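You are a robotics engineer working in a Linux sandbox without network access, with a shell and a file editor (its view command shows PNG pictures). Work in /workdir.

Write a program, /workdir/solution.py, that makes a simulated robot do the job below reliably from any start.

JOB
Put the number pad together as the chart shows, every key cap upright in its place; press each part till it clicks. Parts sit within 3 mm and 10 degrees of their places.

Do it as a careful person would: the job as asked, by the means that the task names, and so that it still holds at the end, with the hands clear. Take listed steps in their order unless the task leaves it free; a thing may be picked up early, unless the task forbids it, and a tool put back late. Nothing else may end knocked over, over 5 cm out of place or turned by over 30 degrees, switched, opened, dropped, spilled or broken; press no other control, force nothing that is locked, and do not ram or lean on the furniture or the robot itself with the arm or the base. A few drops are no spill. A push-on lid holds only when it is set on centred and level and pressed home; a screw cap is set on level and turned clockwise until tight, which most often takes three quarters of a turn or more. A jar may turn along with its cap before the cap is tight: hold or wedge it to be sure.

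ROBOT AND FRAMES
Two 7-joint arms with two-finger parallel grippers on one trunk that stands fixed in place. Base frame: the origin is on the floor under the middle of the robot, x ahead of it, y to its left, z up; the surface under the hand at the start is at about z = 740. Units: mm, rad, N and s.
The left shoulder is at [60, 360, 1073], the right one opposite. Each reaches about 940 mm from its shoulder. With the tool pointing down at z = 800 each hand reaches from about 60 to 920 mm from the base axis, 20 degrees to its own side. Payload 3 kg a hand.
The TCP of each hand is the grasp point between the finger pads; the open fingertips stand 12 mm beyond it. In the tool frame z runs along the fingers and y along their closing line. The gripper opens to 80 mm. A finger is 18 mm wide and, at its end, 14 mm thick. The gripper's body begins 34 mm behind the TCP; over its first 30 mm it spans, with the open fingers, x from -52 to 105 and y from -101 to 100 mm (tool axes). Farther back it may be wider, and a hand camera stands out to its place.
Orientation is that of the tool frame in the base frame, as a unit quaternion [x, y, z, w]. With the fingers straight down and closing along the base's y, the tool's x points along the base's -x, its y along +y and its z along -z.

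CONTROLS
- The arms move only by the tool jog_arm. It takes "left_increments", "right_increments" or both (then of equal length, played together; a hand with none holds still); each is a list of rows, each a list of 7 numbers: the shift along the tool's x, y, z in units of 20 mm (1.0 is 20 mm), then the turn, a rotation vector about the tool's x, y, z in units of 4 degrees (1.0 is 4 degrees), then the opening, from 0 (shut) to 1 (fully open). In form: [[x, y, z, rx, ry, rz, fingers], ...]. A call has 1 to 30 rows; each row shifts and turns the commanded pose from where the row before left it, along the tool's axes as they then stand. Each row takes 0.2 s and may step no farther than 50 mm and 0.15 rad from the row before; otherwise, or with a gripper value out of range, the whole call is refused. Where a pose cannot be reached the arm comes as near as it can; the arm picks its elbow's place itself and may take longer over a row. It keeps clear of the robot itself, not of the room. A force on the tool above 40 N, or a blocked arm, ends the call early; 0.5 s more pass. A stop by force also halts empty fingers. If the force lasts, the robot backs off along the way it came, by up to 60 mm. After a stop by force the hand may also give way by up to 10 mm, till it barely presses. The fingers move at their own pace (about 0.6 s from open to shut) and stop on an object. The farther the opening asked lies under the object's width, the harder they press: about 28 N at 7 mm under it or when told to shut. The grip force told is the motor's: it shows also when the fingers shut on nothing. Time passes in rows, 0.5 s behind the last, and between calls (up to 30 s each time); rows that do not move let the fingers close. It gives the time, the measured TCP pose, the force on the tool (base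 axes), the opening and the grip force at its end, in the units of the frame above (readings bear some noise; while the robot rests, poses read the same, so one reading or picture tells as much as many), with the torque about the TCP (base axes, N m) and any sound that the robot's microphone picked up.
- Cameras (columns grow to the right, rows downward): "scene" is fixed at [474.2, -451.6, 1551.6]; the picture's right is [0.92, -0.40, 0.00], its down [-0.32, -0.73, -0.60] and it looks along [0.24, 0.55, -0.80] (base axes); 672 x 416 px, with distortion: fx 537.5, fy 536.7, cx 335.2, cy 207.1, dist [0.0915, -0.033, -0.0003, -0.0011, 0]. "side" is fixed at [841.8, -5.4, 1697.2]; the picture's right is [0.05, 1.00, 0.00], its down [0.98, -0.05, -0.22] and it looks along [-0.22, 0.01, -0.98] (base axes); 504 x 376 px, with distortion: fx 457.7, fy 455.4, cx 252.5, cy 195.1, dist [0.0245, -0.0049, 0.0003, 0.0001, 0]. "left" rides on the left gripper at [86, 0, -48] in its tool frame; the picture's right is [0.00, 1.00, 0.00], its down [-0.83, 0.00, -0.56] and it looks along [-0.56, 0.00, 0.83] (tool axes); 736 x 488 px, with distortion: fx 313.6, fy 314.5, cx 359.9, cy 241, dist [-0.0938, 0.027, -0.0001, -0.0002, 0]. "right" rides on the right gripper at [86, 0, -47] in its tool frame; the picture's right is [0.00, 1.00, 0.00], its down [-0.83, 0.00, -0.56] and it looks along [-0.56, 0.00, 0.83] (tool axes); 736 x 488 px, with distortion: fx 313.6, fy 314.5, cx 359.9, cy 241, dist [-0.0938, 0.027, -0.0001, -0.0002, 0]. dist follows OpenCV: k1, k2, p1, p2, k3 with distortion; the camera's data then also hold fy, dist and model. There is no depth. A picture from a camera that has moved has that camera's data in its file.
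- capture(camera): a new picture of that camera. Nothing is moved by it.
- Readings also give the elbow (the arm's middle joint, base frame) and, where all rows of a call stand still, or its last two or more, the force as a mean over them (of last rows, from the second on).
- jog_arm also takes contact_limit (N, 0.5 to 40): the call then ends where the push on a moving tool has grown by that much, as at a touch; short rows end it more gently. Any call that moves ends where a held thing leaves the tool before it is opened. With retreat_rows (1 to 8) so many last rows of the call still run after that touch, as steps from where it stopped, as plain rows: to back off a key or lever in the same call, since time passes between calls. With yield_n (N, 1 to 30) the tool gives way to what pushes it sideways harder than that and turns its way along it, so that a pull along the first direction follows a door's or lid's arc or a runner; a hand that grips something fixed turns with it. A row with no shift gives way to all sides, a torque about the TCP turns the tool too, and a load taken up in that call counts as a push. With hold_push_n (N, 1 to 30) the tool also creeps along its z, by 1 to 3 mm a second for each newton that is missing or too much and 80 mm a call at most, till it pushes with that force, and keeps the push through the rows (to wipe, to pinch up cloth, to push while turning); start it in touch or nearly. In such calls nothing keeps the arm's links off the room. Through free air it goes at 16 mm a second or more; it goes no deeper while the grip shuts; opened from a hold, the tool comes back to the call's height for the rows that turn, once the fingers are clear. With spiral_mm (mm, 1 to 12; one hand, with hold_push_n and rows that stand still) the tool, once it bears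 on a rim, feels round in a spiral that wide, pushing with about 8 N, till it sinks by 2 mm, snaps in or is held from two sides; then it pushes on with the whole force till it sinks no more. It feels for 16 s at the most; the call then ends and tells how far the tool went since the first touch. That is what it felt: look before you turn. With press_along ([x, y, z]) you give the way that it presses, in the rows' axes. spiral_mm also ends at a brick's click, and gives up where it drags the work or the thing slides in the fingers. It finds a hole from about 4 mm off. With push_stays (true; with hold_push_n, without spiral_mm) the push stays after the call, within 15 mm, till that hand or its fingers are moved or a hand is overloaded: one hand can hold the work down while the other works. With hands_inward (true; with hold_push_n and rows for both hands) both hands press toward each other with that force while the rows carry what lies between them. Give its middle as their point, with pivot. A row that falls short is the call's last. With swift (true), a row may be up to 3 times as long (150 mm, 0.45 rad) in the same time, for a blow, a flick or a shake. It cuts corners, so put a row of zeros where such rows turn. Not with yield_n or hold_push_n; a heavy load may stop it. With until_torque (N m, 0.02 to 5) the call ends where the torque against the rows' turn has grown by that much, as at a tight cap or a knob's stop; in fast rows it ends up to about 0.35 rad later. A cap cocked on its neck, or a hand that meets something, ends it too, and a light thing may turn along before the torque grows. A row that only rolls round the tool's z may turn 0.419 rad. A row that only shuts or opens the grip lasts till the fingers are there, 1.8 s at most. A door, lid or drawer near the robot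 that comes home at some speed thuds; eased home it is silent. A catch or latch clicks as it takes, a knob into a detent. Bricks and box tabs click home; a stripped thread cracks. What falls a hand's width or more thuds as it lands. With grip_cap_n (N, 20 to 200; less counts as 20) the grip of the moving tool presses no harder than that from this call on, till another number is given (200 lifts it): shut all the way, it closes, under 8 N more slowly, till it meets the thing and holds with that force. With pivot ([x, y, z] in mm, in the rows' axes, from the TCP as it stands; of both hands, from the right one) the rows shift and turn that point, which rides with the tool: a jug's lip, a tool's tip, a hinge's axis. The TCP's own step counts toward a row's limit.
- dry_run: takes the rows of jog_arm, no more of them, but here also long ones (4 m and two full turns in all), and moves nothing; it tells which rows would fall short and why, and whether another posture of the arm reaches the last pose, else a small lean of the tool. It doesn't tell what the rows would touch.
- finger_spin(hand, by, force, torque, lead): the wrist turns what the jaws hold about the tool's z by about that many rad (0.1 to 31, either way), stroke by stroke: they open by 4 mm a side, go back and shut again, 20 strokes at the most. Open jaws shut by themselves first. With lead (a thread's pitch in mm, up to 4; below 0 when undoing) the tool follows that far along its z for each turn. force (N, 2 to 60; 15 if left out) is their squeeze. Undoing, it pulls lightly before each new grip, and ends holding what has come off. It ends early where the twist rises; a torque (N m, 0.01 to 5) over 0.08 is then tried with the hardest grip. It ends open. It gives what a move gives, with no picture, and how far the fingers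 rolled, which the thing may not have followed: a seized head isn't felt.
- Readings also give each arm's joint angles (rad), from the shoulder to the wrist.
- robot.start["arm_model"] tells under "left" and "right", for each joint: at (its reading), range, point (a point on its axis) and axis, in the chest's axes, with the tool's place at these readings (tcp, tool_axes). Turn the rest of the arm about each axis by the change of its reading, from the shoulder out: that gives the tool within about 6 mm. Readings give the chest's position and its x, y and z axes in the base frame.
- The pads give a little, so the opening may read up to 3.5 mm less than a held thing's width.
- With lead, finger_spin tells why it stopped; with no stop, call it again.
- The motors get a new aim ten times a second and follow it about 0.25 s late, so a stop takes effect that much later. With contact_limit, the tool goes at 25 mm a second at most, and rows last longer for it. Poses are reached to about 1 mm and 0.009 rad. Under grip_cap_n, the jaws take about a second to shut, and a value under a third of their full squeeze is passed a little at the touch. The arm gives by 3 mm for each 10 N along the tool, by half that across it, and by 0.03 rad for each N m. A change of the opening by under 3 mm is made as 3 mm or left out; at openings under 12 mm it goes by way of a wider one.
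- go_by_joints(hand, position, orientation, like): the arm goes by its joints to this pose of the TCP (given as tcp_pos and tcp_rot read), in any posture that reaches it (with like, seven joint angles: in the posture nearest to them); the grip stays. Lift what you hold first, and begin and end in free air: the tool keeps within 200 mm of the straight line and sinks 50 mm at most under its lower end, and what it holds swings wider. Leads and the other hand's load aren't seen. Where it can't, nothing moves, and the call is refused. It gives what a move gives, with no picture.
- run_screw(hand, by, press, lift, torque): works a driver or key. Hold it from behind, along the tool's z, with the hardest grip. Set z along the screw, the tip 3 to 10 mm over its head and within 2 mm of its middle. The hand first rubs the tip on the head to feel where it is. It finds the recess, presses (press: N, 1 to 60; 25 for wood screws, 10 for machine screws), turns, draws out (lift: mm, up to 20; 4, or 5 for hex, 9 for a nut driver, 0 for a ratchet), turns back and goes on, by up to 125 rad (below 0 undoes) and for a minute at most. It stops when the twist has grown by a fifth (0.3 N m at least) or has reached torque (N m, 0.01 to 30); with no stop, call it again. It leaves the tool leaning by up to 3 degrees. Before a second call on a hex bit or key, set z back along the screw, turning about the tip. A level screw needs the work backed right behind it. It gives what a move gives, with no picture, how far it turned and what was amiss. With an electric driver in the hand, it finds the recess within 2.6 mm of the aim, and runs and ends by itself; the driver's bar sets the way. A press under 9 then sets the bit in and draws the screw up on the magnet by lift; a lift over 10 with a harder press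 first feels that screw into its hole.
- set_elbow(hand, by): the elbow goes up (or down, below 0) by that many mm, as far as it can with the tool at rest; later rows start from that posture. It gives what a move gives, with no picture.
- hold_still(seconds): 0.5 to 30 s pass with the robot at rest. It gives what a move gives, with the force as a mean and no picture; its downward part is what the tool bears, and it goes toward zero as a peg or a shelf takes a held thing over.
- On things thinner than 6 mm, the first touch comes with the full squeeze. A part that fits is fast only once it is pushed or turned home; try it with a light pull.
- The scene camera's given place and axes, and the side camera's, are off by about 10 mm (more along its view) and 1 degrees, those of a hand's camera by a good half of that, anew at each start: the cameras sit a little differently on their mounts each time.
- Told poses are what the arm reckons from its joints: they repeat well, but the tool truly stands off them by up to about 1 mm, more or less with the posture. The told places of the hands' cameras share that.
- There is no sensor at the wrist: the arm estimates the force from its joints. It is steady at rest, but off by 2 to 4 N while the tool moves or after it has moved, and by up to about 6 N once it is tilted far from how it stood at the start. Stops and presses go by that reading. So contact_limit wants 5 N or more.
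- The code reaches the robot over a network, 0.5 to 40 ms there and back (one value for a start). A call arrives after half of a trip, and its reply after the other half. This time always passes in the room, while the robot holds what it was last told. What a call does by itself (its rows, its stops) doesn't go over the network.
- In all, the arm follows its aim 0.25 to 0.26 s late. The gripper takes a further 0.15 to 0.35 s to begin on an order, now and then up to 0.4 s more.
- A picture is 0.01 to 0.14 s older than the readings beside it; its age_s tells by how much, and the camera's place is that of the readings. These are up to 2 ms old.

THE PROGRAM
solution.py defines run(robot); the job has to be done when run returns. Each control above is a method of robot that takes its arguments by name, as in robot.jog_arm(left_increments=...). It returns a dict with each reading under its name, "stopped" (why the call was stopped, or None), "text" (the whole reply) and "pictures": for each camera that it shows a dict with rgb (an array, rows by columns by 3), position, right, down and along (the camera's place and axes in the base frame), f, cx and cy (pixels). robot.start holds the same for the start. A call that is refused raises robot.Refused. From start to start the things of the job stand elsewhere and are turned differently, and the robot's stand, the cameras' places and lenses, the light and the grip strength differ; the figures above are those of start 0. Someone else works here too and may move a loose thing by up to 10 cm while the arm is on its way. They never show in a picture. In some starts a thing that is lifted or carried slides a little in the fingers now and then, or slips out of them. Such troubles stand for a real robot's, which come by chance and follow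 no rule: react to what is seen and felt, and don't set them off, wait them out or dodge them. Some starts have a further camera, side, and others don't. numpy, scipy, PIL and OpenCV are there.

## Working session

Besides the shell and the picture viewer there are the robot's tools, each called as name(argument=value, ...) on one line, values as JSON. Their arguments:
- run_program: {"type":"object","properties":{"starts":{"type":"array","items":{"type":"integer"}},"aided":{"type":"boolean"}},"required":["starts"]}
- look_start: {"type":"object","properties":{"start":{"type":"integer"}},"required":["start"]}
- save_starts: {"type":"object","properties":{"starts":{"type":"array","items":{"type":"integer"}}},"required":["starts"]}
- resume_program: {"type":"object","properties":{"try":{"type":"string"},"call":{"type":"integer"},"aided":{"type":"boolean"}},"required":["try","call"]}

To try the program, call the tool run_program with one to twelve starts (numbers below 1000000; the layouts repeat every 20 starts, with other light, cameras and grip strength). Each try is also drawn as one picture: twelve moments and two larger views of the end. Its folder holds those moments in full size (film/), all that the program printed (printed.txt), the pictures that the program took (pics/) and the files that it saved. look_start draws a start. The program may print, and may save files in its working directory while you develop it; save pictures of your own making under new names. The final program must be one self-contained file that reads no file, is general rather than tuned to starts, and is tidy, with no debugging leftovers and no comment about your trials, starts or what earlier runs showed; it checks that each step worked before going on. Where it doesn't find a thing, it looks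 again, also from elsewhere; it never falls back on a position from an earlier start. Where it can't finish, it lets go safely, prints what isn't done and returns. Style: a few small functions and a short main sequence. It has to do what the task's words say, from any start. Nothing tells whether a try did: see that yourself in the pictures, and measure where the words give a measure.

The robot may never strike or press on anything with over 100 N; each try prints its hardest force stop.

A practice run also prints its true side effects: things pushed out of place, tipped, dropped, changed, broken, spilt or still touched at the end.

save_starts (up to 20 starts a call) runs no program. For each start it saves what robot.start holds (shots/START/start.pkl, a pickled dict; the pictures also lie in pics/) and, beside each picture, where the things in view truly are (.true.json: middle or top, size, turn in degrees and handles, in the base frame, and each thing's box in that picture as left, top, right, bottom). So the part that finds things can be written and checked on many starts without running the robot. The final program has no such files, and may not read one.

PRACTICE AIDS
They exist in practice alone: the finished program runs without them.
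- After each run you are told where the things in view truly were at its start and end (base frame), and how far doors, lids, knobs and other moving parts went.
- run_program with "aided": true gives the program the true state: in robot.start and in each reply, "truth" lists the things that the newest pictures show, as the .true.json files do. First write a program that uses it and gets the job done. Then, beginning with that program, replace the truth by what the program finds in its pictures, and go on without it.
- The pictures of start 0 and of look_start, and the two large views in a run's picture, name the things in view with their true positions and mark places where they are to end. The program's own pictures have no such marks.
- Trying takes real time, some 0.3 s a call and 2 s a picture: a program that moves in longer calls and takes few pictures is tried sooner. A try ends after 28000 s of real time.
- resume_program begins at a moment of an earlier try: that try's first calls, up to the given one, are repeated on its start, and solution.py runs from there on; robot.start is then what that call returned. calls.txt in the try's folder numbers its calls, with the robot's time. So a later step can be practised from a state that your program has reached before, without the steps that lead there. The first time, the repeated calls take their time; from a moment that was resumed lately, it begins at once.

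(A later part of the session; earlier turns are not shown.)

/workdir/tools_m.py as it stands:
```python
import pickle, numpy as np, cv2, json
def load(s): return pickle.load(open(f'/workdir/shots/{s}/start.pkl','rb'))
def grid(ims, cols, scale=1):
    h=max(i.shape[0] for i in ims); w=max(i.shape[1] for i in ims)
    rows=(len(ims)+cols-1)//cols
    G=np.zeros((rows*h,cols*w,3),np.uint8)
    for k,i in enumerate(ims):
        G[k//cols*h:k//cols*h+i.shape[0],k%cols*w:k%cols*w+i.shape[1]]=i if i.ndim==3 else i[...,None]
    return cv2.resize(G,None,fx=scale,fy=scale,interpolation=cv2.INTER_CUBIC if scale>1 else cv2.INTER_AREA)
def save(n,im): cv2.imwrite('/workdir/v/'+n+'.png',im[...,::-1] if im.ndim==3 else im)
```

```bash
cd /workdir && cat src/b_vision.py
```

```text
# ---------------------------------------------------------------- finding the mat and the pad

def green_mask(view):
    smooth = cv2.GaussianBlur(view.rgb, (0, 0), 1.0)
    green = (smooth[..., 1] - np.maximum(smooth[..., 0], smooth[..., 2])) / (smooth[..., 1] + 10)
    sure = green > 0.1
    return green > 0.5 * np.median(green[sure]) if sure.sum() > 500 else np.zeros_like(sure)


def off_mat(view, green):
    """How far each pixel's colour is from the mat's, whatever the shade."""
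    colour = np.median(view.rgb[green], axis=0) if green.any() else np.ones(3, np.float32)
    colour /= np.linalg.norm(colour)
    return np.linalg.norm(view.rgb - (view.rgb @ colour)[..., None] * colour, axis=2)


def islands(green, least):
    """The patches within the mat's outline that are not green."""
    patches = blobs(green, 2000)
    if not patches:
        return []
    hull = cv2.convexHull(pixels_of(patches[0]).astype(np.int32))
    inside = cv2.erode(cv2.fillConvexPoly(np.zeros(green.shape, np.uint8), hull, 1), np.ones((5, 5), np.uint8))
    return blobs((inside > 0) & ~green, least)


def pad_guesses(views, z):
    """Where the pad may be: the largest thing on the mat in each view, then the mat's middle."""
    things, middles = [], []
    for view in views:
        green = green_mask(view)
        for island in islands(green, 300)[:1]:
            things.append(view.on_plane(pixels_of(island)[::7], z).mean(axis=0))
        if green.any():
            middles.append(np.median(view.on_plane(pixels_of(green)[::50], z), axis=0))
    return things + middles


def red_spots(view):
    """The middles of the small red patches in a picture."""
    red, green, blue = np.moveaxis(view.rgb, 2, 0)
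    redness = red - np.maximum(green, blue)
    found = (redness > 16) & (green < 0.66 * red) & (green - blue < 0.22 * red) & (view.clear > 0)
    labels, _ = ndimage.label(found)
    spots = []
    for number, box in enumerate(ndimage.find_objects(labels), 1):
        box = tuple(slice(max(0, side.start - 2), side.stop + 2) for side in box)
        patch = labels[box] == number
        if 6 <= patch.sum() <= 700:
            weight = redness[box] * ndimage.binary_dilation(patch)
            row, column = ndimage.center_of_mass(np.maximum(weight - 0.55 * weight.max(), 0))
            spots.append((column + box[1].start, row + box[0].start))
    return np.reshape(spots, (-1, 2))


def match_stems(view, z):
    """Finds the bare pad's pattern of stems anywhere in a picture: (points on the pad, pixels) or None."""
    spots = red_spots(view)
    if len(spots) < 12:
        return None
    stems = np.array([stem_point(seat) for seat in SEATS])
    pattern = stems[:, :2] @ [1, 1j]
    seen = view.on_plane(spots, z)[:, :2] @ [1, 1j]
    anchor = stem_point((1, 1))[:2] @ [1, 1j]
    best = np.zeros(len(stems), bool), None
    for a, b in product(seen, seen):
        if 0.8 < abs(a - b) / (2 * PITCH) < 1.25:
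            placed = a + (pattern - anchor) * (a - b) / (2 * PITCH)
            misses = np.abs(placed[:, None] - seen)
            if (misses.min(axis=1) < 3.5).sum() > best[0].sum():
                best = misses.min(axis=1) < 3.5, misses.argmin(axis=1)
    hit, nearest = best
    return (stems[hit], spots[nearest[hit]]) if hit.sum() >= 15 else None


def fit_mount(sightings, pad, mat_z=None):
    """The camera's mount and the pad's pose that best explain views of the stems.

    A told pose is a little off for a whole view, so the pattern's shape counts more than its place."""
    def unpack(values):
        return values[:6], level([*values[6:8], values[8] if mat_z is None else mat_z], values[9])

    def misfit(values):
        mount, pose = unpack(values)
        errors = [view.project(carry(pose, points), nudged(view.told, mount)) - pixels
                  for view, points, pixels in sightings]
        errors = np.vstack([error - 0.9 * error.mean(axis=0) for error in errors])
        return np.concatenate([errors.ravel() / 0.3, mount / [10, 10, 10, 0.02, 0.02, 0.02]])

    result = least_squares(misfit, [*np.zeros(6), *pad[:3, 3], yaw_of(pad)], loss="soft_l1",
                           x_scale=[1, 1, 1, 0.01, 0.01, 0.01, 1, 1, 1, 1])
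    return (*unpack(result.x), 0.3 * float(np.sqrt(np.mean(result.fun ** 2))))


def rough_pad(view, points, pixels, z):
    seen = view.on_plane(pixels, z)[:, :2] @ [1, 1j]
    rotation, origin = np.polyfit(points[:, :2] @ [1, 1j], seen, 1)
    return level([origin.real, origin.imag, z - STEM_Z], np.degrees(np.angle(rotation)))


# ---------------------------------------------------------------- reading the chart and the caps

INK_SCALE = 4.0         # pixels per mm of a cap's print
KEY_MARGIN = 0.04       # between a key of the chart and the edge of its square, in squares
CHART_CELL = 60         # pixels per key of the straightened chart


def key_field_corners(view):
    """The corners of the chart's key field as camera directions, from its top left, clockwise."""
    red, green, blue = np.moveaxis(cv2.GaussianBlur(view.rgb, (0, 0), 0.7), 2, 0)
    for orange in blobs((red > 90) & (blue < 0.5 * red) & (green > 0.4 * red) & (green < 0.8 * red), 300)[:4]:
        light = (red > 0.72 * np.median(red[orange])).astype(np.uint8)
        light = cv2.morphologyEx(light, cv2.MORPH_CLOSE, np.ones((5, 5), np.uint8))
        for field in blobs(light, 5 * orange.sum()):
            field = ndimage.binary_fill_holes(field)
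            if field[orange].mean() < 0.9 or not 7 < field.sum() / orange.sum() < 17:
                continue
            outline = view.straighten(pixels_of(field & ~ndimage.binary_erosion(field)))
            corners = quadrilateral(outline[:, :2])
            if corners is not None and view.clear[field].all():
                rays = np.c_[corners, np.ones(4)]
                rays = rays if np.linalg.det(rays[:3]) > 0 else rays[::-1]
                heights = rays @ view.pose[2, :3] / np.linalg.norm(rays, axis=1)
                return np.roll(rays, -np.argmax(heights + np.roll(heights, -1)), axis=0)
    return None


def quadrilateral(outline):
    """The four corners of an outline with four straight sides, or None."""
    hull = cv2.convexHull(outline.astype(np.float32))
    rough = cv2.approxPolyDP(hull, 0.03 * cv2.arcLength(hull, True), True)[:, 0]
    if len(rough) != 4:
        return None
    lines = []
    for a, b in zip(rough, np.roll(rough, -1, axis=0)):
        local = (outline - a) @ [1, 1j] / ((b - a) @ [1, 1j])
        side = outline[(np.abs(local.real - 0.5) < 0.42) & (np.abs(local.imag) < 0.04)]
        if len(side) < 20:
            return None
        dx, dy, x, y = cv2.fitLine(side.astype(np.float32), cv2.DIST_L1, 0, 1e-4, 1e-4).ravel()
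        lines.append(np.cross([x, y, 1], [x + dx, y + dy, 1]))
    crossings = np.cross(lines, np.roll(lines, 1, axis=0))
    return crossings[:, :2] / crossings[:, 2:]


def ink_of(red):
    """The darkness of the print on a key's face, from 0 to 1."""
    paper = cv2.GaussianBlur(cv2.morphologyEx(red, cv2.MORPH_CLOSE, np.ones((19, 19), np.uint8)), (0, 0), 3)
    return np.clip((1 - red / np.maximum(paper, 1) - 0.1) / 0.7, 0, 1)


def read_chart(view):
    """The print that the chart shows for each seat and a box behind the chart's face; None if not in view."""
    corners = key_field_corners(view)
    if corners is None:
        return None
    square = np.float32([2, 2.5] + np.array([[-1, -1], [1, -1], [1, 1], [-1, 1]]) * (np.array([2, 2.5]) - KEY_MARGIN))
    mapping = cv2.getPerspectiveTransform(square, corners[:, :2].astype(np.float32))
    prints = {}
    for (row, column), (rows, columns) in SEATS.items():
        u, v = np.meshgrid(*(middle + 0.5 + np.arange(-half, half + 1) / CHART_CELL for middle, half in (
            (column, int((columns / 2 - 0.09) * CHART_CELL)), (row, int((rows / 2 - 0.09) * CHART_CELL)))))
        rays = np.dstack([u, v, np.ones_like(u)]) @ mapping.T
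        pixels = view.project(carry(view.pose, 100 * rays / rays[..., 2:]))
        prints[row, column] = ink_of(sample(view.rgb[..., 0], pixels, cv2.INTER_CUBIC))
    if any(ink.max() < 0.3 for ink in prints.values()):
        return None
    _, rotation, position = cv2.solvePnP(np.c_[square - (2, 2.5), np.zeros(4)] * CHART_PITCH, corners[:, :2].copy(),
                                         np.eye(3), None, flags=cv2.SOLVEPNP_IPPE)
    return prints, (view.pose @ frame(position.ravel(), cv2.Rodrigues(rotation)[0]), (1000, 500, 200))


def cap_print(view, solid, pose):
    """The print on a cap's top, with the cap's +x upward."""
    half = ((solid.size[:2] / 2 - 2.3) * INK_SCALE).astype(int)
    x, y = np.meshgrid(*(np.arange(h, -h - 1, -1) / INK_SCALE for h in half), indexing="ij")
    pixels = view.project(carry(pose, np.dstack([x, y, np.full_like(x, CAP_HEIGHT)])))
    return ink_of(sample(view.rgb[..., 0], pixels, cv2.INTER_CUBIC))


def likeness(ink, model):
    """How well a cap's print agrees with one of the chart's, over small changes of size and place."""
    ink = cv2.GaussianBlur(ink, (0, 0), 0.8)
    size = np.add(ink.shape[::-1], 6)
    shifts = np.arange(-3, 4) ** 2
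    best = 0.0
    for scale in (0.95, 1.0, 1.05, 1.1, 1.15):
        offset = (size - 1) / 2 - scale * np.subtract(model.shape[::-1], 1) / 2
        sized = cv2.warpAffine(model, np.c_[scale * np.eye(2), offset], tuple(size))
        scores = cv2.matchTemplate(cv2.GaussianBlur(sized, (0, 0), 0.8), ink, cv2.TM_CCORR_NORMED)
        best = max(best, float((scores - 0.004 * (shifts + shifts[:, None])).max()))
    return best


def readings_of(ink, pose, pad, prints):
    """For each seat that the cap would fit: how badly its print fits, and its pose with the print upright.

    Where a print looks alike both ways up, the way that needs less turning is taken."""
    readings = {}
    for quarters in range(4):
        turned, upright = np.rot90(ink, -quarters).copy(), pose @ level((0, 0, 0), 90 * quarters)
        span = tuple(1 + int(side > 20 * INK_SCALE) for side in turned.shape)
        for seat in (seat for seat in SEATS if SEATS[seat] == span):
            misfit = 1 - likeness(turned, prints[seat]) + 0.03 * (1 - upright[:3, 0] @ pad[:3, 0])
            if seat not in readings or misfit < readings[seat][0]:
                readings[seat] = misfit, upright
    return readings


# ---------------------------------------------------------------- finding loose parts

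@dataclass(eq=False)
class Sighting:
    solid: Solid
    pose: np.ndarray
    sharpness: float
    readings: dict = None


def outline_of(view, solid, pose):
    return cv2.convexHull(view.project(carry(pose, solid.corners)).astype(np.float32))


def lay_over(view, solid, patch, poses):
    """Shifts each pose level so that its outline is centred on the patch; the best and its overlap."""
    hull = cv2.convexHull(pixels_of(patch).astype(np.float32))
    middle = pixels_of(patch).mean(axis=0)
    best = None, 0.0
    for pose in poses:
        z = carry(pose, solid.middle)[2]
        aim = view.on_plane([middle], z)[0]
        pose = shifted(pose, aim - carry(pose, solid.middle))
        moments = cv2.moments(outline_of(view, solid, pose))
        if moments["m00"] < 1:
            continue
        pose = shifted(pose, aim - view.on_plane([[moments["m10"] / moments["m00"],
                                                   moments["m01"] / moments["m00"]]], z)[0])
        outline = outline_of(view, solid, pose)
        both = cv2.intersectConvexConvex(hull, outline)[0]
        overlap = both / (cv2.contourArea(hull) + cv2.contourArea(outline) - both)
        if overlap > best[1]:
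            best = pose, overlap
    return best


def point_red_end(view, pose):
    """The cell's pose, turned round if its red end lies toward +y."""
    ends = sample(view.rgb, view.project(carry(pose, [[0, -19, 9], [0, 19, 9]])))
    redness = ends[:, 0] - ends[:, 2]
    return pose if redness[0] > redness[1] else pose @ level((0, 0, 0), 180)


def fit_on_mat(view, solid, pose, spans=(7, 4, 2, 2)):
    image = view.rgb if solid in (CELL, COVER) else off_mat(view, green_mask(view))
    return fit_edges(view, image, solid, pose, (0, 1, 5), spans)


def find_parts(view, pad, prints):
    """The parts that stand upright and in full view on the mat."""
    whole = cv2.erode(view.clear, np.ones((7, 7), np.uint8), borderValue=0)
    found = []
    for patch in islands(green_mask(view), 150):
        if patch.sum() > 40000 or not whole[patch].all():
            continue
        fits = [(*lay_over(view, solid, patch, [level(pad[:3, 3], yaw) for yaw in range(0, 180, 10)]), solid)
                for solid in (CAPS[1, 1], CAPS[2, 1], CELL, COVER)]
        pose, overlap, solid = max(fits, key=lambda fit: fit[1])
        pose, share = fit_on_mat(view, solid, pose) if overlap > 0.7 else (pose, 0)
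        if share > 0.6:
            ray = view.pose[:3, 3] - pose[:3, 3]
            sighting = Sighting(solid, pose, view.focal[0] * ray[2] / (ray @ ray))
            if solid is CELL:
                sighting.pose = point_red_end(view, pose)
            elif solid is not COVER:
                sighting.readings = readings_of(cap_print(view, solid, pose), pose, pad, prints)
            found.append(sighting)
    return found


def track_pad(view, pad, near, seats, boxes):
    """The pad's pose, set right by the bare stems in plain view; those near the given point count most."""
    spots = red_spots(view)
    shifts, weights = [], []
    for seat in seats if len(spots) else []:
        stem = carry(pad, stem_point(seat))
        foot = stem - 2 * UP
        sight = foot + np.linspace(0, 0.6, 60)[:, None] * (view.pose[:3, 3] - foot)
        misses = view.on_plane(spots, stem[2]) - stem
        miss = misses[np.argmin(np.linalg.norm(misses, axis=1))]
        if np.linalg.norm(miss) < 4 and view.shows([stem])[0] and room(sight, boxes) > 0.5:
            shifts.append(miss)
            weights.append(1 / (1 + (np.linalg.norm(stem[:2] - near[:2]) / 20) ** 2))
            say("   stem", NAMES[seat], miss[:2], round(weights[-1], 2)) if weights[-1] > 0.4 else None  # dev
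    return shifted(pad, np.average(shifts, axis=0, weights=weights)) if shifts else None
```

```bash
cd /workdir && cat src/c_arm.py src/d_setup.py src/e_bench.py
```

```text
# ---------------------------------------------------------------- the arms

REACH = 712.0           # of the wrist's middle from the shoulder
TABLE_Z = 740.0
GRIP_N = 20


class Trouble(Exception):
    """A step did not work as it should."""


def hand_rotation(yaw=0.0, pitch=0.0, roll=0.0):
    """Fingers down, the camera toward the robot at yaw 0; pitch leans them away from the camera."""
    return turn("z", yaw) @ turn("y", -pitch) @ turn("x", roll) @ DOWN


def lowest(rotation, opening):
    """How far the fingertips reach below the TCP."""
    half = opening / 2 + FINGER_THICK
    return -carry(frame(rotation=rotation), rectangle(FINGER_WIDTH, 2 * half, TIP))[:, 2].min()


class Arm:
    def __init__(self, robot, side):
        self.robot, self.side = robot, side
        self.sign = 1 if side == "left" else -1
        self.shoulder = np.array([60.0, 360.0 * self.sign, 1073.0])
        self.rest = frame([500, 340 * self.sign, 980], DOWN)
        self.reading = robot.start
        self.aim, self.opening = self.pose, min(self.gap, 80.0)
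        self.mount = np.zeros(6)
        self.pad = None             # the pad's pose as this arm's camera and joints tell it
        self.clicks = 0

    @property
    def pose(self):
        return frame(self.reading[self.side + "_tcp_pos"],
                     Rotation.from_quat(self.reading[self.side + "_tcp_rot"]).as_matrix())

    @property
    def gap(self):
        return self.reading[self.side + "_finger_gap"]

    @property
    def push(self):
        return self.reading[self.side + "_force"][2]

    @property
    def parked(self):
        return np.linalg.norm(self.pose[:3, 3] - self.rest[:3, 3]) < 10

    def split(self, pose):
        """A hand's rotation as its yaw, counted within the wrist's range, and the lean that is left."""
        rotation = pose[:3, :3] @ DOWN
        yaw = self.sign * ((self.sign * yaw_of(rotation) + 235) % 360 - 235)
        return np.array([yaw, *Rotation.from_matrix(turn("z", -yaw) @ rotation).as_rotvec(degrees=True)])

    def reaches(self, pose):
        axis = pose[:3, 2]
        wrist = pose[:3, 3] - 207 * axis - self.shoulder
        across = np.linalg.norm(wrist - (wrist @ axis) * axis)
        twist = self.sign * (self.split(pose)[0] - np.degrees(np.arctan2(wrist[1], wrist[0])))
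        return np.hypot(wrist @ axis, across - 88) <= REACH and -185 < twist < 105

    def rows(self, start, goal, step):
        first, last = self.split(start), self.split(goal)
        shift = goal[:3, 3] - start[:3, 3]
        count = int(np.ceil(max(1, np.linalg.norm(shift) / step, np.linalg.norm(last - first) / 7)))
        rows, before = [], start
        for share in np.arange(1, count + 1) / count:
            yaw, *lean = first + share * (last - first)
            after = frame(start[:3, 3] + share * shift,
                          turn("z", yaw) @ Rotation.from_rotvec(lean, degrees=True).as_matrix() @ DOWN)
            change = np.linalg.inv(before) @ after
            rows.append([*change[:3, 3] / 20, *Rotation.from_matrix(change[:3, :3]).as_rotvec(degrees=True) / 4])
            before = after
        return rows

    def move(self, goal=None, opening=None, step=35.0, rest=0, free=True, **options):
        """Moves straight to the goal; gives the reason of a stop, or None.

        In free air the way is reckoned from the measured pose, which takes up the arm's lag; in
        touch it is reckoned from the pose last asked for."""
        self.opening = self.opening if opening is None else opening
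        rows = [] if goal is None else self.rows(self.pose if free else self.aim, goal, step)
        rows = [[float(value) for value in (*row, self.opening / 80)] for row in rows + [[0] * 6] * rest]
        self.aim = self.aim if goal is None else goal
        for first in range(0, len(rows), 30):
            self.reading = self.robot.jog_arm(**{self.side + "_increments": rows[first:first + 30]},
                                              grip_cap_n=GRIP_N, **options)
            self.clicks += any("snap" in line or "click" in line
                               for line in self.reading["text"].splitlines() if line.startswith("heard"))
            note(self, goal)  # dev
            if self.reading["stopped"]:
                self.aim = self.pose
                return self.reading["stopped"]
        return None

    def go(self, goal, opening=None, step=35.0, rest=0):
        """Moves through free air and checks the arrival."""
        for _ in range(2):
            self.move(goal, opening, step, rest)
            if np.linalg.norm(self.pose[:3, 3] - goal[:3, 3]) < 4:
                return
        raise Trouble(f"the {self.side} hand did not get to {np.round(goal[:3, 3])}")

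    def travel(self, goal, clear_z, opening=None, rest=0):
        """Goes to the goal with the fingertips above clear_z on the way."""
        opening = self.opening if opening is None else opening
        least = clear_z + max(lowest(pose[:3, :3], max(opening, self.gap)) for pose in (self.pose, goal))
        if self.pose[2, 3] < least - 3:
            self.move(shifted(self.aim, (least - self.aim[2, 3]) * UP), free=False)
        if goal[2, 3] < least - 3:
            self.go(shifted(goal, (least - goal[2, 3]) * UP), opening)
        self.go(goal, opening, rest=rest)

    def look(self):
        picture = self.robot.capture(camera=self.side)["pictures"][self.side]
        view = View(picture, self.mount, self.pose, self.gap)
        keep(self, picture, view)  # dev
        return view

    def viewpoint(self, target, distance, yaw=0.0, pitch=0.0):
        """A pose from which the camera sees the target clear of the fingers, leaning as the reach needs."""
        for extra, roll in sorted(product(range(0, 41, 4), range(-24, 25, 4)), key=lambda lean: np.hypot(*lean)):
            rotation = hand_rotation(yaw, pitch + extra, roll)
            pose = frame(target - rotation @ (CAMERA_AT + distance * np.array([-0.42, 0, 0.907])), rotation)
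            if self.reaches(pose):
                return pose
        raise Trouble(f"the {self.side} camera cannot get over {np.round(target)}")

    def park(self):
        if not self.parked:
            self.travel(self.rest, TABLE_Z + 70)


# ---------------------------------------------------------------- getting to know the workplace

def over_pad(arm):
    """The height above which the fingertips clear everything on the pad."""
    return (TABLE_Z + 25 if arm.pad is None else arm.pad[2, 3]) + 46


def look_at(arm, target, distance, yaw=0.0, pitch=0.0, opening=80):
    goal = arm.viewpoint(np.asarray(target, float), distance, yaw, pitch)
    rise = over_pad(arm) + lowest(goal[:3, :3], opening) - goal[2, 3]
    arm.travel(shifted(goal, max(rise, 0) * UP), over_pad(arm), opening, rest=1)
    return arm.look()


def find_pad(arm, guesses):
    """Looks at each guess, then around them, till the pad's stems show."""
    z = TABLE_Z + 10 + STEM_Z
    around = [np.mean(guesses, axis=0) + [dx, dy, 0] for dx, dy in product((0, -120, 120), (0, 180, -180))]
    for guess in [*guesses, *around]:
        try:
            view = look_at(arm, [*guess[:2], z], 190)
        except Trouble:
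            continue
        stems = match_stems(view, z)
        if stems:
            return view, *stems
    raise Trouble("the pad was not found")


def feel_mat(arm, views):
    """The mat's height, felt with the shut fingers on a bare spot beside the pad."""
    greens = [green_mask(view).astype(np.uint8) for view in views]
    patch = np.array([(x, y, 0) for x, y in product(range(-14, 15, 4), range(-18, 19, 4))])
    spots = [carry(arm.pad, [x, y, 0]) for x, y in sorted(product(range(-100, 100, 5), range(-150, 151, 5)),
                                                          key=lambda xy: np.hypot(*xy))]
    bare = [spot for spot in spots if arm.reaches(frame(spot + 40 * UP, DOWN)) and np.any(
        [sample(green, view.project(spot + patch), cv2.INTER_NEAREST, cv2.BORDER_CONSTANT)
         for view, green in zip(views, greens)], axis=0).all()]
    for spot in bare[:40:10]:
        arm.travel(frame(spot + (TIP + 14) * UP, DOWN), over_pad(arm), opening=0)
        arm.move(frame(spot + (TIP - 8) * UP, DOWN), step=2, contact_limit=7)
        z, touched = arm.pose[2, 3] - TIP, arm.reading["stopped"]
        arm.move(shifted(arm.aim, 20 * UP), free=False)
        if touched and abs(z - spot[2]) < 6:
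            return z
    raise Trouble("the mat could not be felt")


def calibrate(arm, guesses):
    """Learns where the hand's camera truly sits and where the pad is, from several views of the stems."""
    sightings = [find_pad(arm, guesses)]
    z = TABLE_Z + 10 + STEM_Z
    arm.pad = rough_pad(*sightings[0], z)
    for yaw, pitch, distance in ((0, 0, 145), (35, 0, 160), (0, 28, 175), (-45, 0, 155), (-90, 0, 150),
                                 (-90, 25, 175)):
        view = look_at(arm, carry(arm.pad, [0, 0, STEM_Z]), distance, arm.sign * yaw, pitch)
        stems = match_stems(view, z)
        if stems:
            sightings.append((view, *stems))
    if len(sightings) < 5:
        raise Trouble(f"the {arm.side} camera saw the stems too seldom")
    arm.mount, arm.pad, misfit = fit_mount(sightings, arm.pad)
    say("free fit", arm.side, arm.mount[:3], np.degrees(arm.mount[3:]), arm.pad[:3, 3], misfit)  # dev
    for view, _, _ in sightings:
        view.pose = nudged(view.told, arm.mount)
    mat_z = feel_mat(arm, [view for view, _, _ in sightings[::3]])
    arm.mount, arm.pad, misfit = fit_mount(sightings, arm.pad, mat_z)
    say("felt fit", arm.side, arm.mount[:3], np.degrees(arm.mount[3:]), arm.pad[:3, 3], yaw_of(arm.pad), misfit)  # dev
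    if misfit > 1.5:
        raise Trouble(f"the {arm.side} camera's views of the stems do not agree")


def find_chart(arm):
    """Looks along the far side of the pad for the chart and reads it; None if this arm does not see it."""
    for side, ahead, height in product((120, 0, 240), (90, 40), (200, 240)):
        goal = frame(carry(arm.pad, [ahead, side * arm.sign, height]), hand_rotation(yaw_of(arm.pad), 28))
        if arm.reaches(goal):
            arm.travel(goal, over_pad(arm), 80, rest=1)
            chart = read_chart(arm.look())
            if chart:
                return chart
    return None


class Bench:
    """What is known of the work: the chart, the loose parts and the places that are filled."""

    def __init__(self, robot):
        self.arms = Arm(robot, "right"), Arm(robot, "left")
        self.prints = self.chart = None
        self.loose, self.filled = [], []

    def make_way_for(self, arm):
        for other in self.arms:
            if other is not arm:
                other.park()

    def update(self, arm, view):
        """Takes in the parts that a view shows, and forgets those in whose place it shows bare mat."""
        green = green_mask(view).astype(np.uint8)
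        self.loose = [part for part in self.loose if not sample(
            green, view.project([carry(part.pose, part.solid.middle)]), cv2.INTER_NEAREST, cv2.BORDER_CONSTANT)[0]]
        for seen in find_parts(view, arm.pad, self.prints):
            known = [part for part in self.loose if apart(part.pose, seen.pose) < 12]
            if not any(part.solid is seen.solid and part.sharpness > 1.3 * seen.sharpness
                       and apart(part.pose, seen.pose) < 4 for part in known):
                self.loose = [part for part in self.loose if part not in known] + [seen]

    def survey(self, arm, yaw=0.0):
        """Looks over the arm's half of the mat."""
        self.make_way_for(arm)
        TAG[0] = "survey"  # dev
        for x in (-55, 0, 60, 120):
            self.update(arm, look_at(arm, carry(arm.pad, [x, 165 * arm.sign, 5]), 140, arm.sign * yaw))

    def assignment(self):
        """For each open place whose part is known: that part, and its pose turned the way it belongs."""
        places = [place for place in PLACES if place not in self.filled]
        misfits, poses = np.ones((len(places), len(self.loose))), {}
        for (i, place), (j, part) in product(enumerate(places), enumerate(self.loose)):
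            if place.seat in (part.readings or ()):
                misfits[i, j], poses[i, j] = part.readings[place.seat]
            elif place.solid is part.solid and not place.seat:
                turned = part.solid is COVER and part.pose[0, 0] < 0
                misfits[i, j], poses[i, j] = 0, part.pose @ level((0, 0, 0), 180 * turned)
        return {places[i]: (self.loose[j], poses[i, j])
                for i, j in zip(*linear_sum_assignment(np.minimum(misfits, 0.25))) if misfits[i, j] < 0.25}

    def all_known(self):
        return len(self.assignment()) + len(self.filled) == len(PLACES)

    def search(self):
        """Looks the mat over, from other sides too, till every part that is still needed is known."""
        for yaw in (0, -50, 40):
            for arm in sorted(self.arms, key=lambda arm: arm.parked):
                if not self.all_known():
                    self.survey(arm, yaw)

    def seated_caps(self, pad):
        return [(pad @ place.pose, place.solid.size - (1.5, 1.5, 0)) for place in self.filled if place.seat]

    def obstacles(self, pad, but=None):
        return [self.chart, (pad @ level((PAD_MIDDLE_X, 0, 0)), PAD_SIZE),
                *((part.pose, part.solid.size) for part in self.loose if part is not but)]
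```

```bash
cd /workdir && cat src/f_handling.py src/y_dev.py src/z_run.py; cat dev/lib.py
```

```text
# ---------------------------------------------------------------- handling a part

TIP_LIFT = 0.9          # of the fingertips over the mat when they take a part
HOVER_Z = 66.0          # of a held part over the mat when the hand looks at its place
BODY = np.array([*product((-38, 0, 38), np.linspace(-101, 101, 9), [-34]),
                 *product((-52, 60, 82, 105), (-28, 0, 28), [-34])])


@dataclass
class Grip:
    arm: Arm
    hand: np.ndarray    # the hand's pose in the part's frame
    width: float
    opening: float


def finger_points(width, opening):
    across = np.linspace(width / 2 + 1.5, opening / 2 + FINGER_THICK, 5)
    return np.array(list(product(np.linspace(-9, 9, 5), [*across, *-across], [TIP, TIP - 6])))


def grips_for(arm, solid):
    """All ways to hold a part as deep as the mat allows, with a price on lean and on holding it off centre."""
    for yaw, pitch, roll in product((0, 90, 180, 270), range(0, 13, 2), range(-10, 11)):
        length, width = solid.size[:2] if yaw % 180 == 0 else solid.size[1::-1]
        if width > 40:
            continue
        rotation = hand_rotation(yaw, pitch, roll)
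        opening = width + (6 if solid in CAPS.values() else 8)
        height = TIP_LIFT + lowest(rotation, opening)
        for slide in (slide for slide in (0, 1.5, -1.5, 9.5, -9.5, 18, -18) if abs(slide) < 0.3 * length):
            middle = turn("z", yaw) @ [slide, 0, solid.middle[2]]
            position = middle + rotation[:, 2] * (height - middle[2]) / rotation[2, 2]
            price = pitch + 0.4 * abs(slide) + (0.5 * abs(roll) if solid is CELL else 2 * abs(roll) + 0.5 * roll ** 2)
            yield price, Grip(arm, frame(position, rotation), width, opening)


def plan_grip(bench, place, part, pose):
    """The best grip that suits both the spot where the part lies and its place on the pad."""
    best, lowest_price = None, np.inf
    for arm in bench.arms:
        home = arm.pad @ place.pose
        around, caps = bench.obstacles(arm.pad, part), bench.seated_caps(arm.pad)
        for price, grip in grips_for(arm, place.solid):
            start, end = pose @ grip.hand, home @ grip.hand
            price += 20 * (arm.sign * (pose[1, 3] - arm.pad[1, 3]) < 0)
            price += sum(abs(arm.sign * arm.split(hand)[0] + 45) for hand in (start, end)) / 30
            if price > lowest_price or not (arm.reaches(start) and arm.reaches(end)):
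                continue
            fingers = finger_points(grip.width, grip.opening)
            beside, above = room(carry(start, fingers), around), room(carry(start, BODY), around)
            if beside < 0.5 or above < -3:
                continue
            price += 3 * max(0, 4 - beside) + 4 * max(0, 7 - above)
            spare = room(carry(shifted(end, 2 * UP), fingers), caps)
            price += 100 if spare < 1 else 2 * max(0, 3.3 - spare)
            if price < lowest_price:
                best, lowest_price = grip, price
    if best is None:
        raise Trouble("no grip suits it")
    say("plan", nm(place), best.arm.side, "price", round(lowest_price, 1), "hand", best.hand[:3, 3], best.arm.split(pose @ best.hand), best.arm.split(place.pose @ best.hand), "body", round(room(carry(pose @ best.hand, BODY), bench.obstacles(best.arm.pad, part)), 1))  # dev
    return best


def approach(bench, place):
    """Brings a hand over the place's part and looks at it closely: the grip, the part and its pose."""
    for _ in range(5):
        bench.search()
        if place not in bench.assignment():
            break
        part, pose = bench.assignment()[place]
        grip = plan_grip(bench, place, part, pose)
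        arm = grip.arm
        bench.make_way_for(arm)
        arm.travel(shifted(pose @ grip.hand, (over_pad(arm) - arm.pad[2, 3]) * UP), over_pad(arm), grip.opening, 1)
        TAG[0] = "over " + nm(place)  # dev
        view = arm.look()
        bench.update(arm, view)
        part, seen = bench.assignment().get(place, (None, None))
        if part and apart(seen, pose) < 5 and seen[:3, 0] @ pose[:3, 0] > 0.99:
            seen, share = fit_on_mat(view, place.solid, level((*seen[:2, 3], arm.pad[2, 3]), yaw_of(seen)), (4, 2, 2))
            say("seen", brief(seen), round(share, 2), part.readings[place.seat][0] if place.seat else "")  # dev
            if share > 0.6:
                return grip, part, seen
            bench.loose.remove(part)
    raise Trouble("it was not found")


def fit_held(view, solid, pose):
    return fit_edges(view, view.rgb, solid, pose, (0, 1, 5), (4, 2, 2), creases=True)


def holds(grip):
    return -3.5 < grip.arm.gap - grip.width < 1


def grasp(grip, solid, pose):
    """Takes the part; gives its pose in the hand."""
    arm, goal = grip.arm, pose @ grip.hand
    arm.go(shifted(goal, 17 * UP))
    arm.move(shifted(goal, 4 * UP), step=4, contact_limit=10)
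    if not arm.reading["stopped"]:
        arm.move(goal, step=2, contact_limit=10)
    if arm.pose[2, 3] > goal[2, 3] + 1.5:
        raise Trouble("the fingers met something on the way down")
    arm.move(opening=0, rest=6)
    if not holds(grip):
        raise Trouble("the fingers did not close on it")
    centred = np.linalg.inv(arm.pose) @ pose
    centred[1, 3] = np.linalg.inv(grip.hand)[1, 3]
    expected = level((*(arm.pose @ centred)[:2, 3], pose[2, 3]), yaw_of(arm.pose @ np.linalg.inv(grip.hand)))
    TAG[0] = "grip"  # dev
    seen, share = fit_held(arm.look(), solid, expected)
    say("grip", brief(np.linalg.inv(expected) @ seen), round(share, 2), "gap", arm.gap)  # dev
    if share < 0.5:
        raise Trouble("it does not stand square in the fingers")
    return np.linalg.inv(arm.pose) @ seen


def let_go(arm):
    """Opens the fingers a little and lifts them clear."""
    arm.move(opening=min(arm.gap + 5.5, 80), rest=4)
    arm.move(shifted(arm.aim, max(over_pad(arm) + TIP - arm.aim[2, 3], 0) * UP), step=12, free=False)


def set_in(bench, grip, place, in_hand):
    """Carries the held part over its place and lets it go there, as low as the fingers can get."""
    arm, hand = grip.arm, np.linalg.inv(in_hand)
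    home = arm.pad @ place.pose
    arm.travel(shifted(home, (HOVER_Z - place.pose[2, 3]) * UP) @ hand, over_pad(arm), rest=1)
    TAG[0] = "hover"  # dev
    view = arm.look()
    seen, share = fit_held(view, place.solid, arm.pose @ in_hand)
    say("hover", brief(np.linalg.inv(arm.pose @ in_hand) @ seen), round(share, 2), "gap", arm.gap)  # dev
    if not holds(grip):
        raise Trouble("it slipped out of the fingers")
    bare = [seat for seat in SEATS if seat not in [done.seat for done in bench.filled]]
    pad = track_pad(view, arm.pad, home[:3, 3], bare, [*bench.seated_caps(arm.pad), (seen, place.solid.size + 2)])
    say("pad shift", None if pad is None else (pad - arm.pad)[:2, 3])  # dev
    pad = arm.pad if pad is None else pad
    home = pad @ place.pose
    home = shifted(home, OFFSET.get(nm(place), np.zeros(3)))  # dev
    fingers = carry(shifted(home, 2 * UP) @ hand, finger_points(grip.width, grip.width + 4))
    first_touch = 12 if not place.seat else 10 if room(fingers, bench.seated_caps(pad)) < 0.5 else 2
    for height in (first_touch + 14, first_touch + 7):
        arm.go(shifted(home, height * UP) @ hand, step=10)
    for height in np.linspace(first_touch + 4, first_touch + 1.2, 5):
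        arm.move(shifted(home, height * UP) @ hand, step=2, rest=1)
        if height < first_touch + 3.5 and apart(arm.pose @ in_hand, home) < 0.25:
            break
    arm.move(shifted(arm.aim, (home[2, 3] - 4 - (arm.aim @ in_hand)[2, 3]) * UP), step=1, free=False, contact_limit=5)
    say("down", brief(np.linalg.inv(home) @ arm.pose @ in_hand))  # dev
    let_go(arm)
    return pad


def press(arm, point):
    """Presses down at the point with a corner of the shut fingertips, harder and harder till it clicks."""
    yaw = arm.split(arm.pose)[0]
    rotation = max((hand_rotation(yaw, pitch, roll) for pitch, roll in product((8, -8), repeat=2)),
                   key=lambda rotation: rotation[:2, 2] @ (point - arm.shoulder)[:2])
    corners = rectangle(FINGER_WIDTH, 2 * FINGER_THICK, TIP) @ rotation.T
    goal = frame(point - corners[np.argmin(corners[:, 2])], rotation)
    clicks = arm.clicks
    arm.travel(shifted(goal, 18 * UP), point[2] + 16, opening=0, rest=2)
    arm.go(shifted(goal, 9 * UP), step=6)
    for force in (9, 18, 30):
        arm.move(shifted(goal, -22 * UP), step=1.5, contact_limit=force)
        say("press", force, arm.pose[:3, 3] - goal[:3, 3], arm.clicks - clicks)  # dev
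        if arm.clicks > clicks:
            break
    if arm.clicks == clicks:
        arm.move(rest=2, hold_push_n=20, spiral_mm=2.5, press_along=[float(v) for v in -rotation[2]])
        say("spiral", arm.pose[:3, 3] - goal[:3, 3], arm.clicks - clicks, arm.reading["text"][:400])  # dev
    arm.move(shifted(arm.aim, (over_pad(arm) + TIP + 4 - arm.aim[2, 3]) * UP), step=15, free=False)
    return arm.clicks > clicks


def fit(bench, place):
    """One go at bringing the place's part home."""
    grip, part, pose = approach(bench, place)
    arm = grip.arm
    try:
        in_hand = grasp(grip, place.solid, pose)
    except Trouble:
        let_go(arm)
        raise
    bench.loose.remove(part)
    clicks = arm.clicks
    pad = set_in(bench, grip, place, in_hand)
    home = pad @ place.pose
    arm.go(shifted(home, (HOVER_Z - place.pose[2, 3]) * UP) @ np.linalg.inv(in_hand), rest=1)
    TAG[0] = "landed"  # dev
    view = arm.look()
    seen, share = fit_held(view, place.solid, home)
    say("landed", brief(np.linalg.inv(home) @ seen), round(share, 2), "clicks", arm.clicks - clicks)  # dev
    LOG[-1]["home"] = home  # dev
    if arm.clicks == clicks and not press(arm, carry(home, place.solid.size * UP)):
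        raise Trouble("it did not click")
    bench.filled.append(place)


# ---------------------------------------------------------------- development only
import pickle
LOG = []
np.set_printoptions(suppress=True, precision=2, linewidth=200)
TAG = ['']
def say(*a): print(*a)
def note(arm, goal):
    r = arm.reading
    extra = [l for l in r['text'].split('\n') if l.startswith('heard')]
    err = '' if goal is None else np.round(arm.pose[:3, 3] - goal[:3, 3], 1)
    print('   .', arm.side[0], r[arm.side + '_tcp_pos'], np.round(arm.split(arm.pose)[:3]), 'err', err, 'F', r[arm.side + '_force'], 'gap', arm.gap,
          r[arm.side + '_finger_force'], 't', r['time_s'], (r['stopped'] or '')[:90], *extra)
def keep(arm, picture, view):
    small = {k: v for k, v in picture.items() if k != 'rgb'}
    LOG.append(dict(side=arm.side, picture=small, png=cv2.imencode('.png', picture['rgb'])[1], tool=view.tool, gap=arm.gap,
                    mount=arm.mount.copy(), pad=None if arm.pad is None else arm.pad.copy(), t=arm.reading['time_s'], tag=TAG[0]))
    print('   # picture', len(LOG) - 1, TAG[0])
def dump(): pickle.dump(LOG, open('log.pkl', 'wb'))
NAMES=dict(zip([(0,0),(0,1),(0,2),(0,3),(1,0),(1,1),(1,2),(1.5,3),(2,0),(2,1),(2,2),(3,0),(3,1),(3,2),(3.5,3),(4,0.5),(4,2)],'Num / * - 7 8 9 + 4 5 6 1 2 3 Ent 0 .'.split()))
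def nm(place): return NAMES.get(place.seat, place.name[4:])
def brief(pose): return np.round([*pose[:3, 3], yaw_of(pose), np.degrees(np.arccos(min(1, pose[2, 2])))], 2)
OFFSET = {}


# ---------------------------------------------------------------- the job

def get_ready(bench, robot):
    """Sets up both cameras, reads the chart and finds the parts."""
    guesses = pad_guesses([View(picture) for picture in robot.start["pictures"].values()], TABLE_Z + 20)
    for arm in bench.arms:
        bench.make_way_for(arm)
        TAG[0] = "cal"  # dev
        calibrate(arm, guesses)
        guesses = [arm.pad[:3, 3], *guesses]
        if bench.prints is None:
            TAG[0] = "chart"  # dev
            bench.prints, bench.chart = find_chart(arm) or (None, None)
        if bench.prints is not None:
            bench.survey(arm)
    if bench.prints is None:
        raise Trouble("the chart was not found")
    say("chart", bench.chart[0][:3, 2:].T)  # dev


def run(robot):
    bench = Bench(robot)
    try:
        get_ready(bench, robot)
        for place in PLACES:
            try:
                fit(bench, place)
                say("OK", nm(place), bench.arms[0].reading["time_s"], bench.arms[1].reading["time_s"])
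            except Trouble as trouble:
                say("TROUBLE", nm(place), trouble)
                bench.filled.append(place)
        for arm in bench.arms:
            arm.park()
    finally:
        dump()
import sys, glob, pickle, time
sys.path.insert(0,'/workdir')
from tools_m import load, grid, save
for _f in sorted(glob.glob('/workdir/src/[a-y]_*.py')): exec(compile(open(_f).read(),_f,'exec'))
def show(view,items=(),k=1,gamma=0.8,tint=True):
    im=(255*(view.rgb/255)**gamma).astype(np.uint8)
    if tint: im[view.clear==0]=im[view.clear==0]//2+np.uint8([0,0,100])
    im=cv2.resize(im,None,fx=k,fy=k,interpolation=cv2.INTER_CUBIC)
    for solid,pose in items:
        pts,_=solid.edge_points(carry(np.linalg.inv(pose),view.pose[:3,3]),True)
        for u in view.project(carry(pose,pts)):
            x,y=np.round((u+.5)*k-.5).astype(int)
            if 0<=x<im.shape[1] and 0<=y<im.shape[0]: cv2.circle(im,(int(x),int(y)),k//3,(255,0,255),-1)
    return im
def crop(view,point,items=(),k=3,r=60,**kw):
    im=show(view,items,k,**kw); u,v=((view.project(point)+.5)*k).astype(int); R=r*k
    im=np.pad(im,((R,R),(R,R),(0,0))); u=np.clip(u,0,im.shape[1]-2*R); v=np.clip(v,0,im.shape[0]-2*R)
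    return im[v:v+2*R,u:u+2*R].copy()
def label(im,t): return cv2.putText(np.ascontiguousarray(im),str(t),(4,16),0,0.55,(255,255,0),2)
def rl(n,s): return pickle.load(open(f'/workdir/runs/{n:03d}_start{s}/log.pkl','rb'))
def view_of(e,mount=None):
    p=dict(e['picture']); p['rgb']=cv2.imdecode(e['png'],1); return View(p,e['mount'] if mount is None else mount,e['tool'],e['gap'])
def up(im,k): return cv2.resize(im,None,fx=k,fy=k,interpolation=cv2.INTER_CUBIC)
TRUE={'9':(673,110),'Num':(672,168),'*':(674,222),'7':(728,113),'5':(730,169),'4':(729,227),'0':(790,111),'+':(789,165),'-':(787,226),'Ent':(673,-101),'.':(672,-157),'1':(673,-216),'8':(733,-100),'3':(731,-157),'6':(729,-216),'/':(789,-157),'2':(790,-215)}
def true_name(p):
    n=min(TRUE,key=lambda k:np.hypot(*(np.array(TRUE[k])-p[:2,3]))); return n if np.hypot(*(np.array(TRUE[n])-p[:2,3]))<9 else '?'
def recal(L,side):
    S=[]
    for e in L:
        if e['tag']=='cal' and e['side']==side and len(S)<7:
            v=view_of(e); m=match_stems(v,773)
            if m: S.append((v,*m))
    z=[e['pad'] for e in L if e['side']==side and e['tag']=='survey'][0][2,3]
    return fit_mount(S,level((730,5,750)),z)[:2]
def stem_shift(v,pp):
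    sp=red_spots(v); out=[]
    for seat in SEATS:
        st=carry(pp,stem_point(seat))
        if not len(sp): break
        ms=v.on_plane(sp,st[2])-st; m=ms[np.argmin(np.linalg.norm(ms,axis=1))]
        if np.linalg.norm(m)<4: out.append(m[:2])
    return np.median(out,axis=0) if out else np.zeros(2)*np.nan
```

View /workdir/start0/pics/000_scene.png

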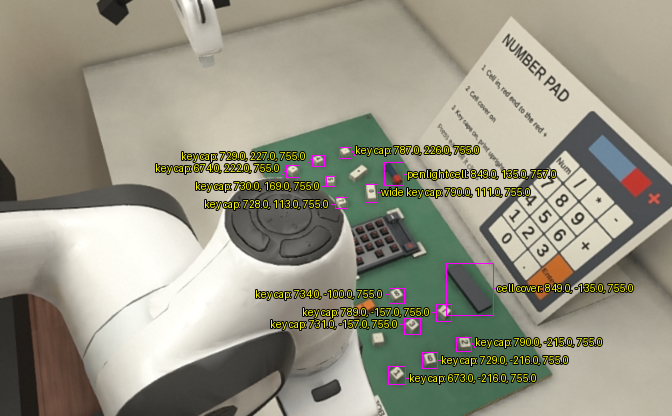

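```bash
cd /workdir && ls runs | tail -20; ls runs/015_start2 runs/015_start2/film; grep -v '^   \.' runs/015_start2/printed.txt | head -150
```

```text
003_start0
004_start0
005_start0
006_start0
007_start0
008_start0
009_start0
010_start0
011_start0
012_start0
013_start0
014_start1
014_start2
014_start3
014_start4
014_start5
014_start6
015_start1
015_start2
016_start1
runs/015_start2:
calls.txt
film
film.png
log.pkl
pics
printed.txt
solution.py

runs/015_start2/film:
00_0s.png
01_37s.png
02_61s.png
03_96s.png
04_139s.png
05_174s.png
06_240s.png
07_297s.png
08_413s.png
09_569s.png
10_630s.png
11_708s.png
   # picture 0 cal
   # picture 1 cal
   # picture 2 cal
   # picture 3 cal
   # picture 4 cal
   # picture 5 cal
   # picture 6 cal
free fit right [-0.78 -0.62  1.04] [-0.27 -0.08  0.8 ] [729.44   4.97 750.61] 0.3402098459753576
felt fit right [-0.89 -0.7   1.56] [-0.14 -0.    0.65] [729.4    4.99 749.9 ] -0.05815625967979748 0.3697234159908276
   # picture 7 chart
   # picture 8 survey
   # picture 9 survey
   # picture 10 survey
   # picture 11 survey
   # picture 12 cal
   # picture 13 cal
   # picture 14 cal
   # picture 15 cal
   # picture 16 cal
   # picture 17 cal
   # picture 18 cal
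free fit left [-2.    1.27 -8.31] [-0.15  1.   -0.55] [729.93   4.28 751.17] 0.2766581476545559
felt fit left [-2.02  1.26 -8.19] [-0.11  1.01 -0.56] [729.92   4.27 751.  ] 0.4405180423494034 0.2782445648567386
   # picture 19 survey
   # picture 20 survey
   # picture 21 survey
   # picture 22 survey
chart [[   0.87   -0.08   -0.49]
 [ 975.81 -118.14  851.6 ]]
plan cell left price 7.5 hand [-1.55  0.   16.76] [-89.67   9.     0.     0.  ] [-90.   9.  -0.  -0.] body 22.8
   # picture 23 over cell
seen [849.64 134.92 751.     0.26   0.  ] 0.76 
   # picture 24 grip
grip [-0.09 -1.07  0.    0.95  0.  ] 0.59 gap 13.0
   # picture 25 hover
hover [-0.05  0.42  0.   -0.32  0.  ] 0.49 gap 13.0
pad shift [ 0.12 -0.31]
down [ 0.01  0.35 10.3  -0.12  0.1 ]
   # picture 26 landed
landed [ 0.2  -2.92  0.    0.11  0.  ] 0.41 clicks 0
press 9 [0.86 0.03 4.65] 0
press 18 [ 3.96  0.63 -6.95] 1
OK cell 37.5 102.0
plan cell cover right price 61.6 hand [-1.98  0.   17.78] [93.95 -9.    0.   -0.  ] [90. -9.  0.  0.] body 7.1
   # picture 27 over cell cover
seen [ 848.5  -135.45  749.9     4.      0.  ] 0.92 
   # picture 28 grip
grip [-0.48 -0.26  0.   -0.11  0.  ] 0.85 gap 26.6
   # picture 29 hover
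hover [ 0.05  0.11 -0.    0.12  0.  ] 0.74 gap 26.6
pad shift [-0.38 -0.06]
down [ 0.6  -0.11 11.35 -0.09  0.33]
   # picture 30 landed
landed [-0.62 -0.11  0.    0.1   0.  ] 0.9 clicks 0
press 9 [-0.14  0.27  0.2 ] 0
press 18 [-0.04 -0.03 -1.2 ] 1
OK cell cover 139.3 106.7
plan - left price 7.2 hand [-0.6  0.  13.6] [ 5.67  0.   -4.    0.  ] [ 0.  0. -4.  0.] body 30.2
   # picture 31 over -
seen [786.52 224.93 751.     4.92   0.  ] 0.99 0.020893514556378015
   # picture 32 grip
grip [-0.2   0.18  0.    1.42  0.  ] 0.81 gap 16.4
   # picture 33 hover
hover [-0.08 -0.01  0.   -0.64  0.  ] 0.7 gap 16.4
   stem * [-1.15 -0.53] 0.52
   stem - [-1.02 -0.37] 1.0
pad shift [-0.95 -0.38]
down [-0.33 -0.2  -0.2   0.19  0.04]
   # picture 34 landed
landed [ 0.05 -0.3   0.   -0.62  0.  ] 0.82 clicks 0
press 9 [ 0.61 -1.03 -1.45] 1
OK - 144.1 174.7
plan Num left price 3.0 hand [ 0.  0. 13.] [-1.91  0.    0.    0.  ] [0. 0. 0. 0.] body 14.0
   # picture 35 over Num
seen [670.58 167.69 751.    -2.     0.  ] 1.0 0.08624358893895698
   # picture 36 grip
grip [-0.34  0.23  0.    1.85  0.  ] 0.87 gap 16.6
   # picture 37 hover
hover [ 0.04 -0.09  0.   -0.45  0.  ] 0.63 gap 16.6
   stem Num [-0.44 -0.52] 1.0
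   stem / [ 0.09 -0.44] 0.52
   stem 7 [-0.1  -0.61] 0.52
pad shift [-0.14 -0.56]
down [-0.23  0.36  0.3   0.38  0.  ]
   # picture 38 landed
landed [-0.51  0.09  0.   -1.35  0.  ] 0.81 clicks 0
press 9 [-0.51 -0.62 -1.75] 1
OK Num 144.1 206.1
plan * left price 5.1 hand [ 0.    1.79 13.31] [-67.78   0.    -2.     0.  ] [-90.  -0.  -2.  -0.] body 37.3
   # picture 39 over *
seen [673.38 222.14 751.    22.22   0.  ] 1.0 0.0544853022079293
   # picture 40 grip
grip [0.34 1.13 0.   1.35 0.  ] 0.66 gap 16.4
   # picture 41 hover
hover [-0.12  0.05  0.   -0.75  0.  ] 0.61 gap 16.4
   stem / [ 0.07 -0.36] 0.52
   stem * [-0.04 -0.44] 1.0
   stem 9 [-0.13 -0.17] 0.52
pad shift [-0.04 -0.33]
down [0.5  0.57 0.2  0.11 0.15]
   # picture 42 landed
landed [ 0.05 -0.32  0.   -0.11  0.  ] 0.61 clicks 0
press 9 [ 2.42  0.14 -0.75] 0
press 18 [ 2.22  0.14 -1.95] 1
OK * 144.1 241.1
plan / right price 9.8 hand [-0.  -0.6 13.6] [111.83   0.    -4.     0.  ] [90.  0. -4.  0.] body 31.8
   # picture 43 over /
seen [ 788.38 -157.81  749.9    21.7     0.  ] 0.99 0.03681430359997737
   # picture 44 grip
grip [ 0.08 -0.27  0.    0.34  0.  ] 0.67 gap 16.2
   # picture 45 hover
hover [ 0.03 -0.14  0.   -1.39  0.  ] 0.73 gap 16.2
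   stem / [-0.23 -0.97] 1.0
   stem 8 [-0.17 -0.96] 0.52
pad shift [-0.28 -0.95]
down [ 0.52 -0.46 -0.3   0.39  0.07]
   # picture 46 landed
landed [-0.44 -1.01  0.    0.35  0.  ] 0.58 clicks 0
press 9 [ 1.93 -0.09 -0.65] 0
press 18 [ 1.63 -0.19 -1.85] 1
OK / 280.9 245.8
plan 9 left price 3.3 hand [-1.5  0.  13. ] [-10.67   0.     0.    -0.  ] [0. 0. 0. 0.] body 14.0
   # picture 47 over 9
seen [672.32 109.19 751.   -10.67   0.  ] 0.93 0.009393258553514179
   # picture 48 grip
grip [0.5  0.51 0.   4.52 0.  ] 0.74 gap 16.7
   # picture 49 hover
hover [ 0.01 -0.62  0.   -3.06  0.  ] 0.62 gap 16.7
   stem 8 [-0.76 -0.74] 0.52
   stem 9 [-1.03 -0.86] 1.0
   stem 6 [-0.75 -0.86] 0.52
   stem + [-0.74 -0.92] 0.47
pad shift [-0.77 -0.83]
down [ 0.32 -0.07  1.2  -0.16  0.36]
   # picture 50 landed
landed [-0.76 -0.24  0.   -4.33  0.  ] 0.82 clicks 0
press 9 [ 0.37 -1.2  -1.05] 0
press 18 [ 0.37 -1.2  -2.15] 1
OK 9 285.3 316.8
plan 7 left price 3.7 hand [-1.5  0.  13. ] [ 1.16  0.    0.   -0.  ] [0. 0. 0. 0.] body 14.0
   # picture 51 over 7
seen [727.29 111.9  751.     1.09   0.  ] 0.96 0.0394296803414291
   # picture 52 grip
grip [0.09 0.27 0.   1.92 0.  ] 0.74 gap 16.6
   # picture 53 hover
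hover [1.05 0.04 0.   0.11 0.  ] 0.54 gap 16.6
   stem 7 [-0.5  -0.94] 1.0
   stem 8 [-0.87 -0.73] 0.52
   stem 4 [-0.41 -0.94] 0.52
pad shift [-0.49 -0.89]
```

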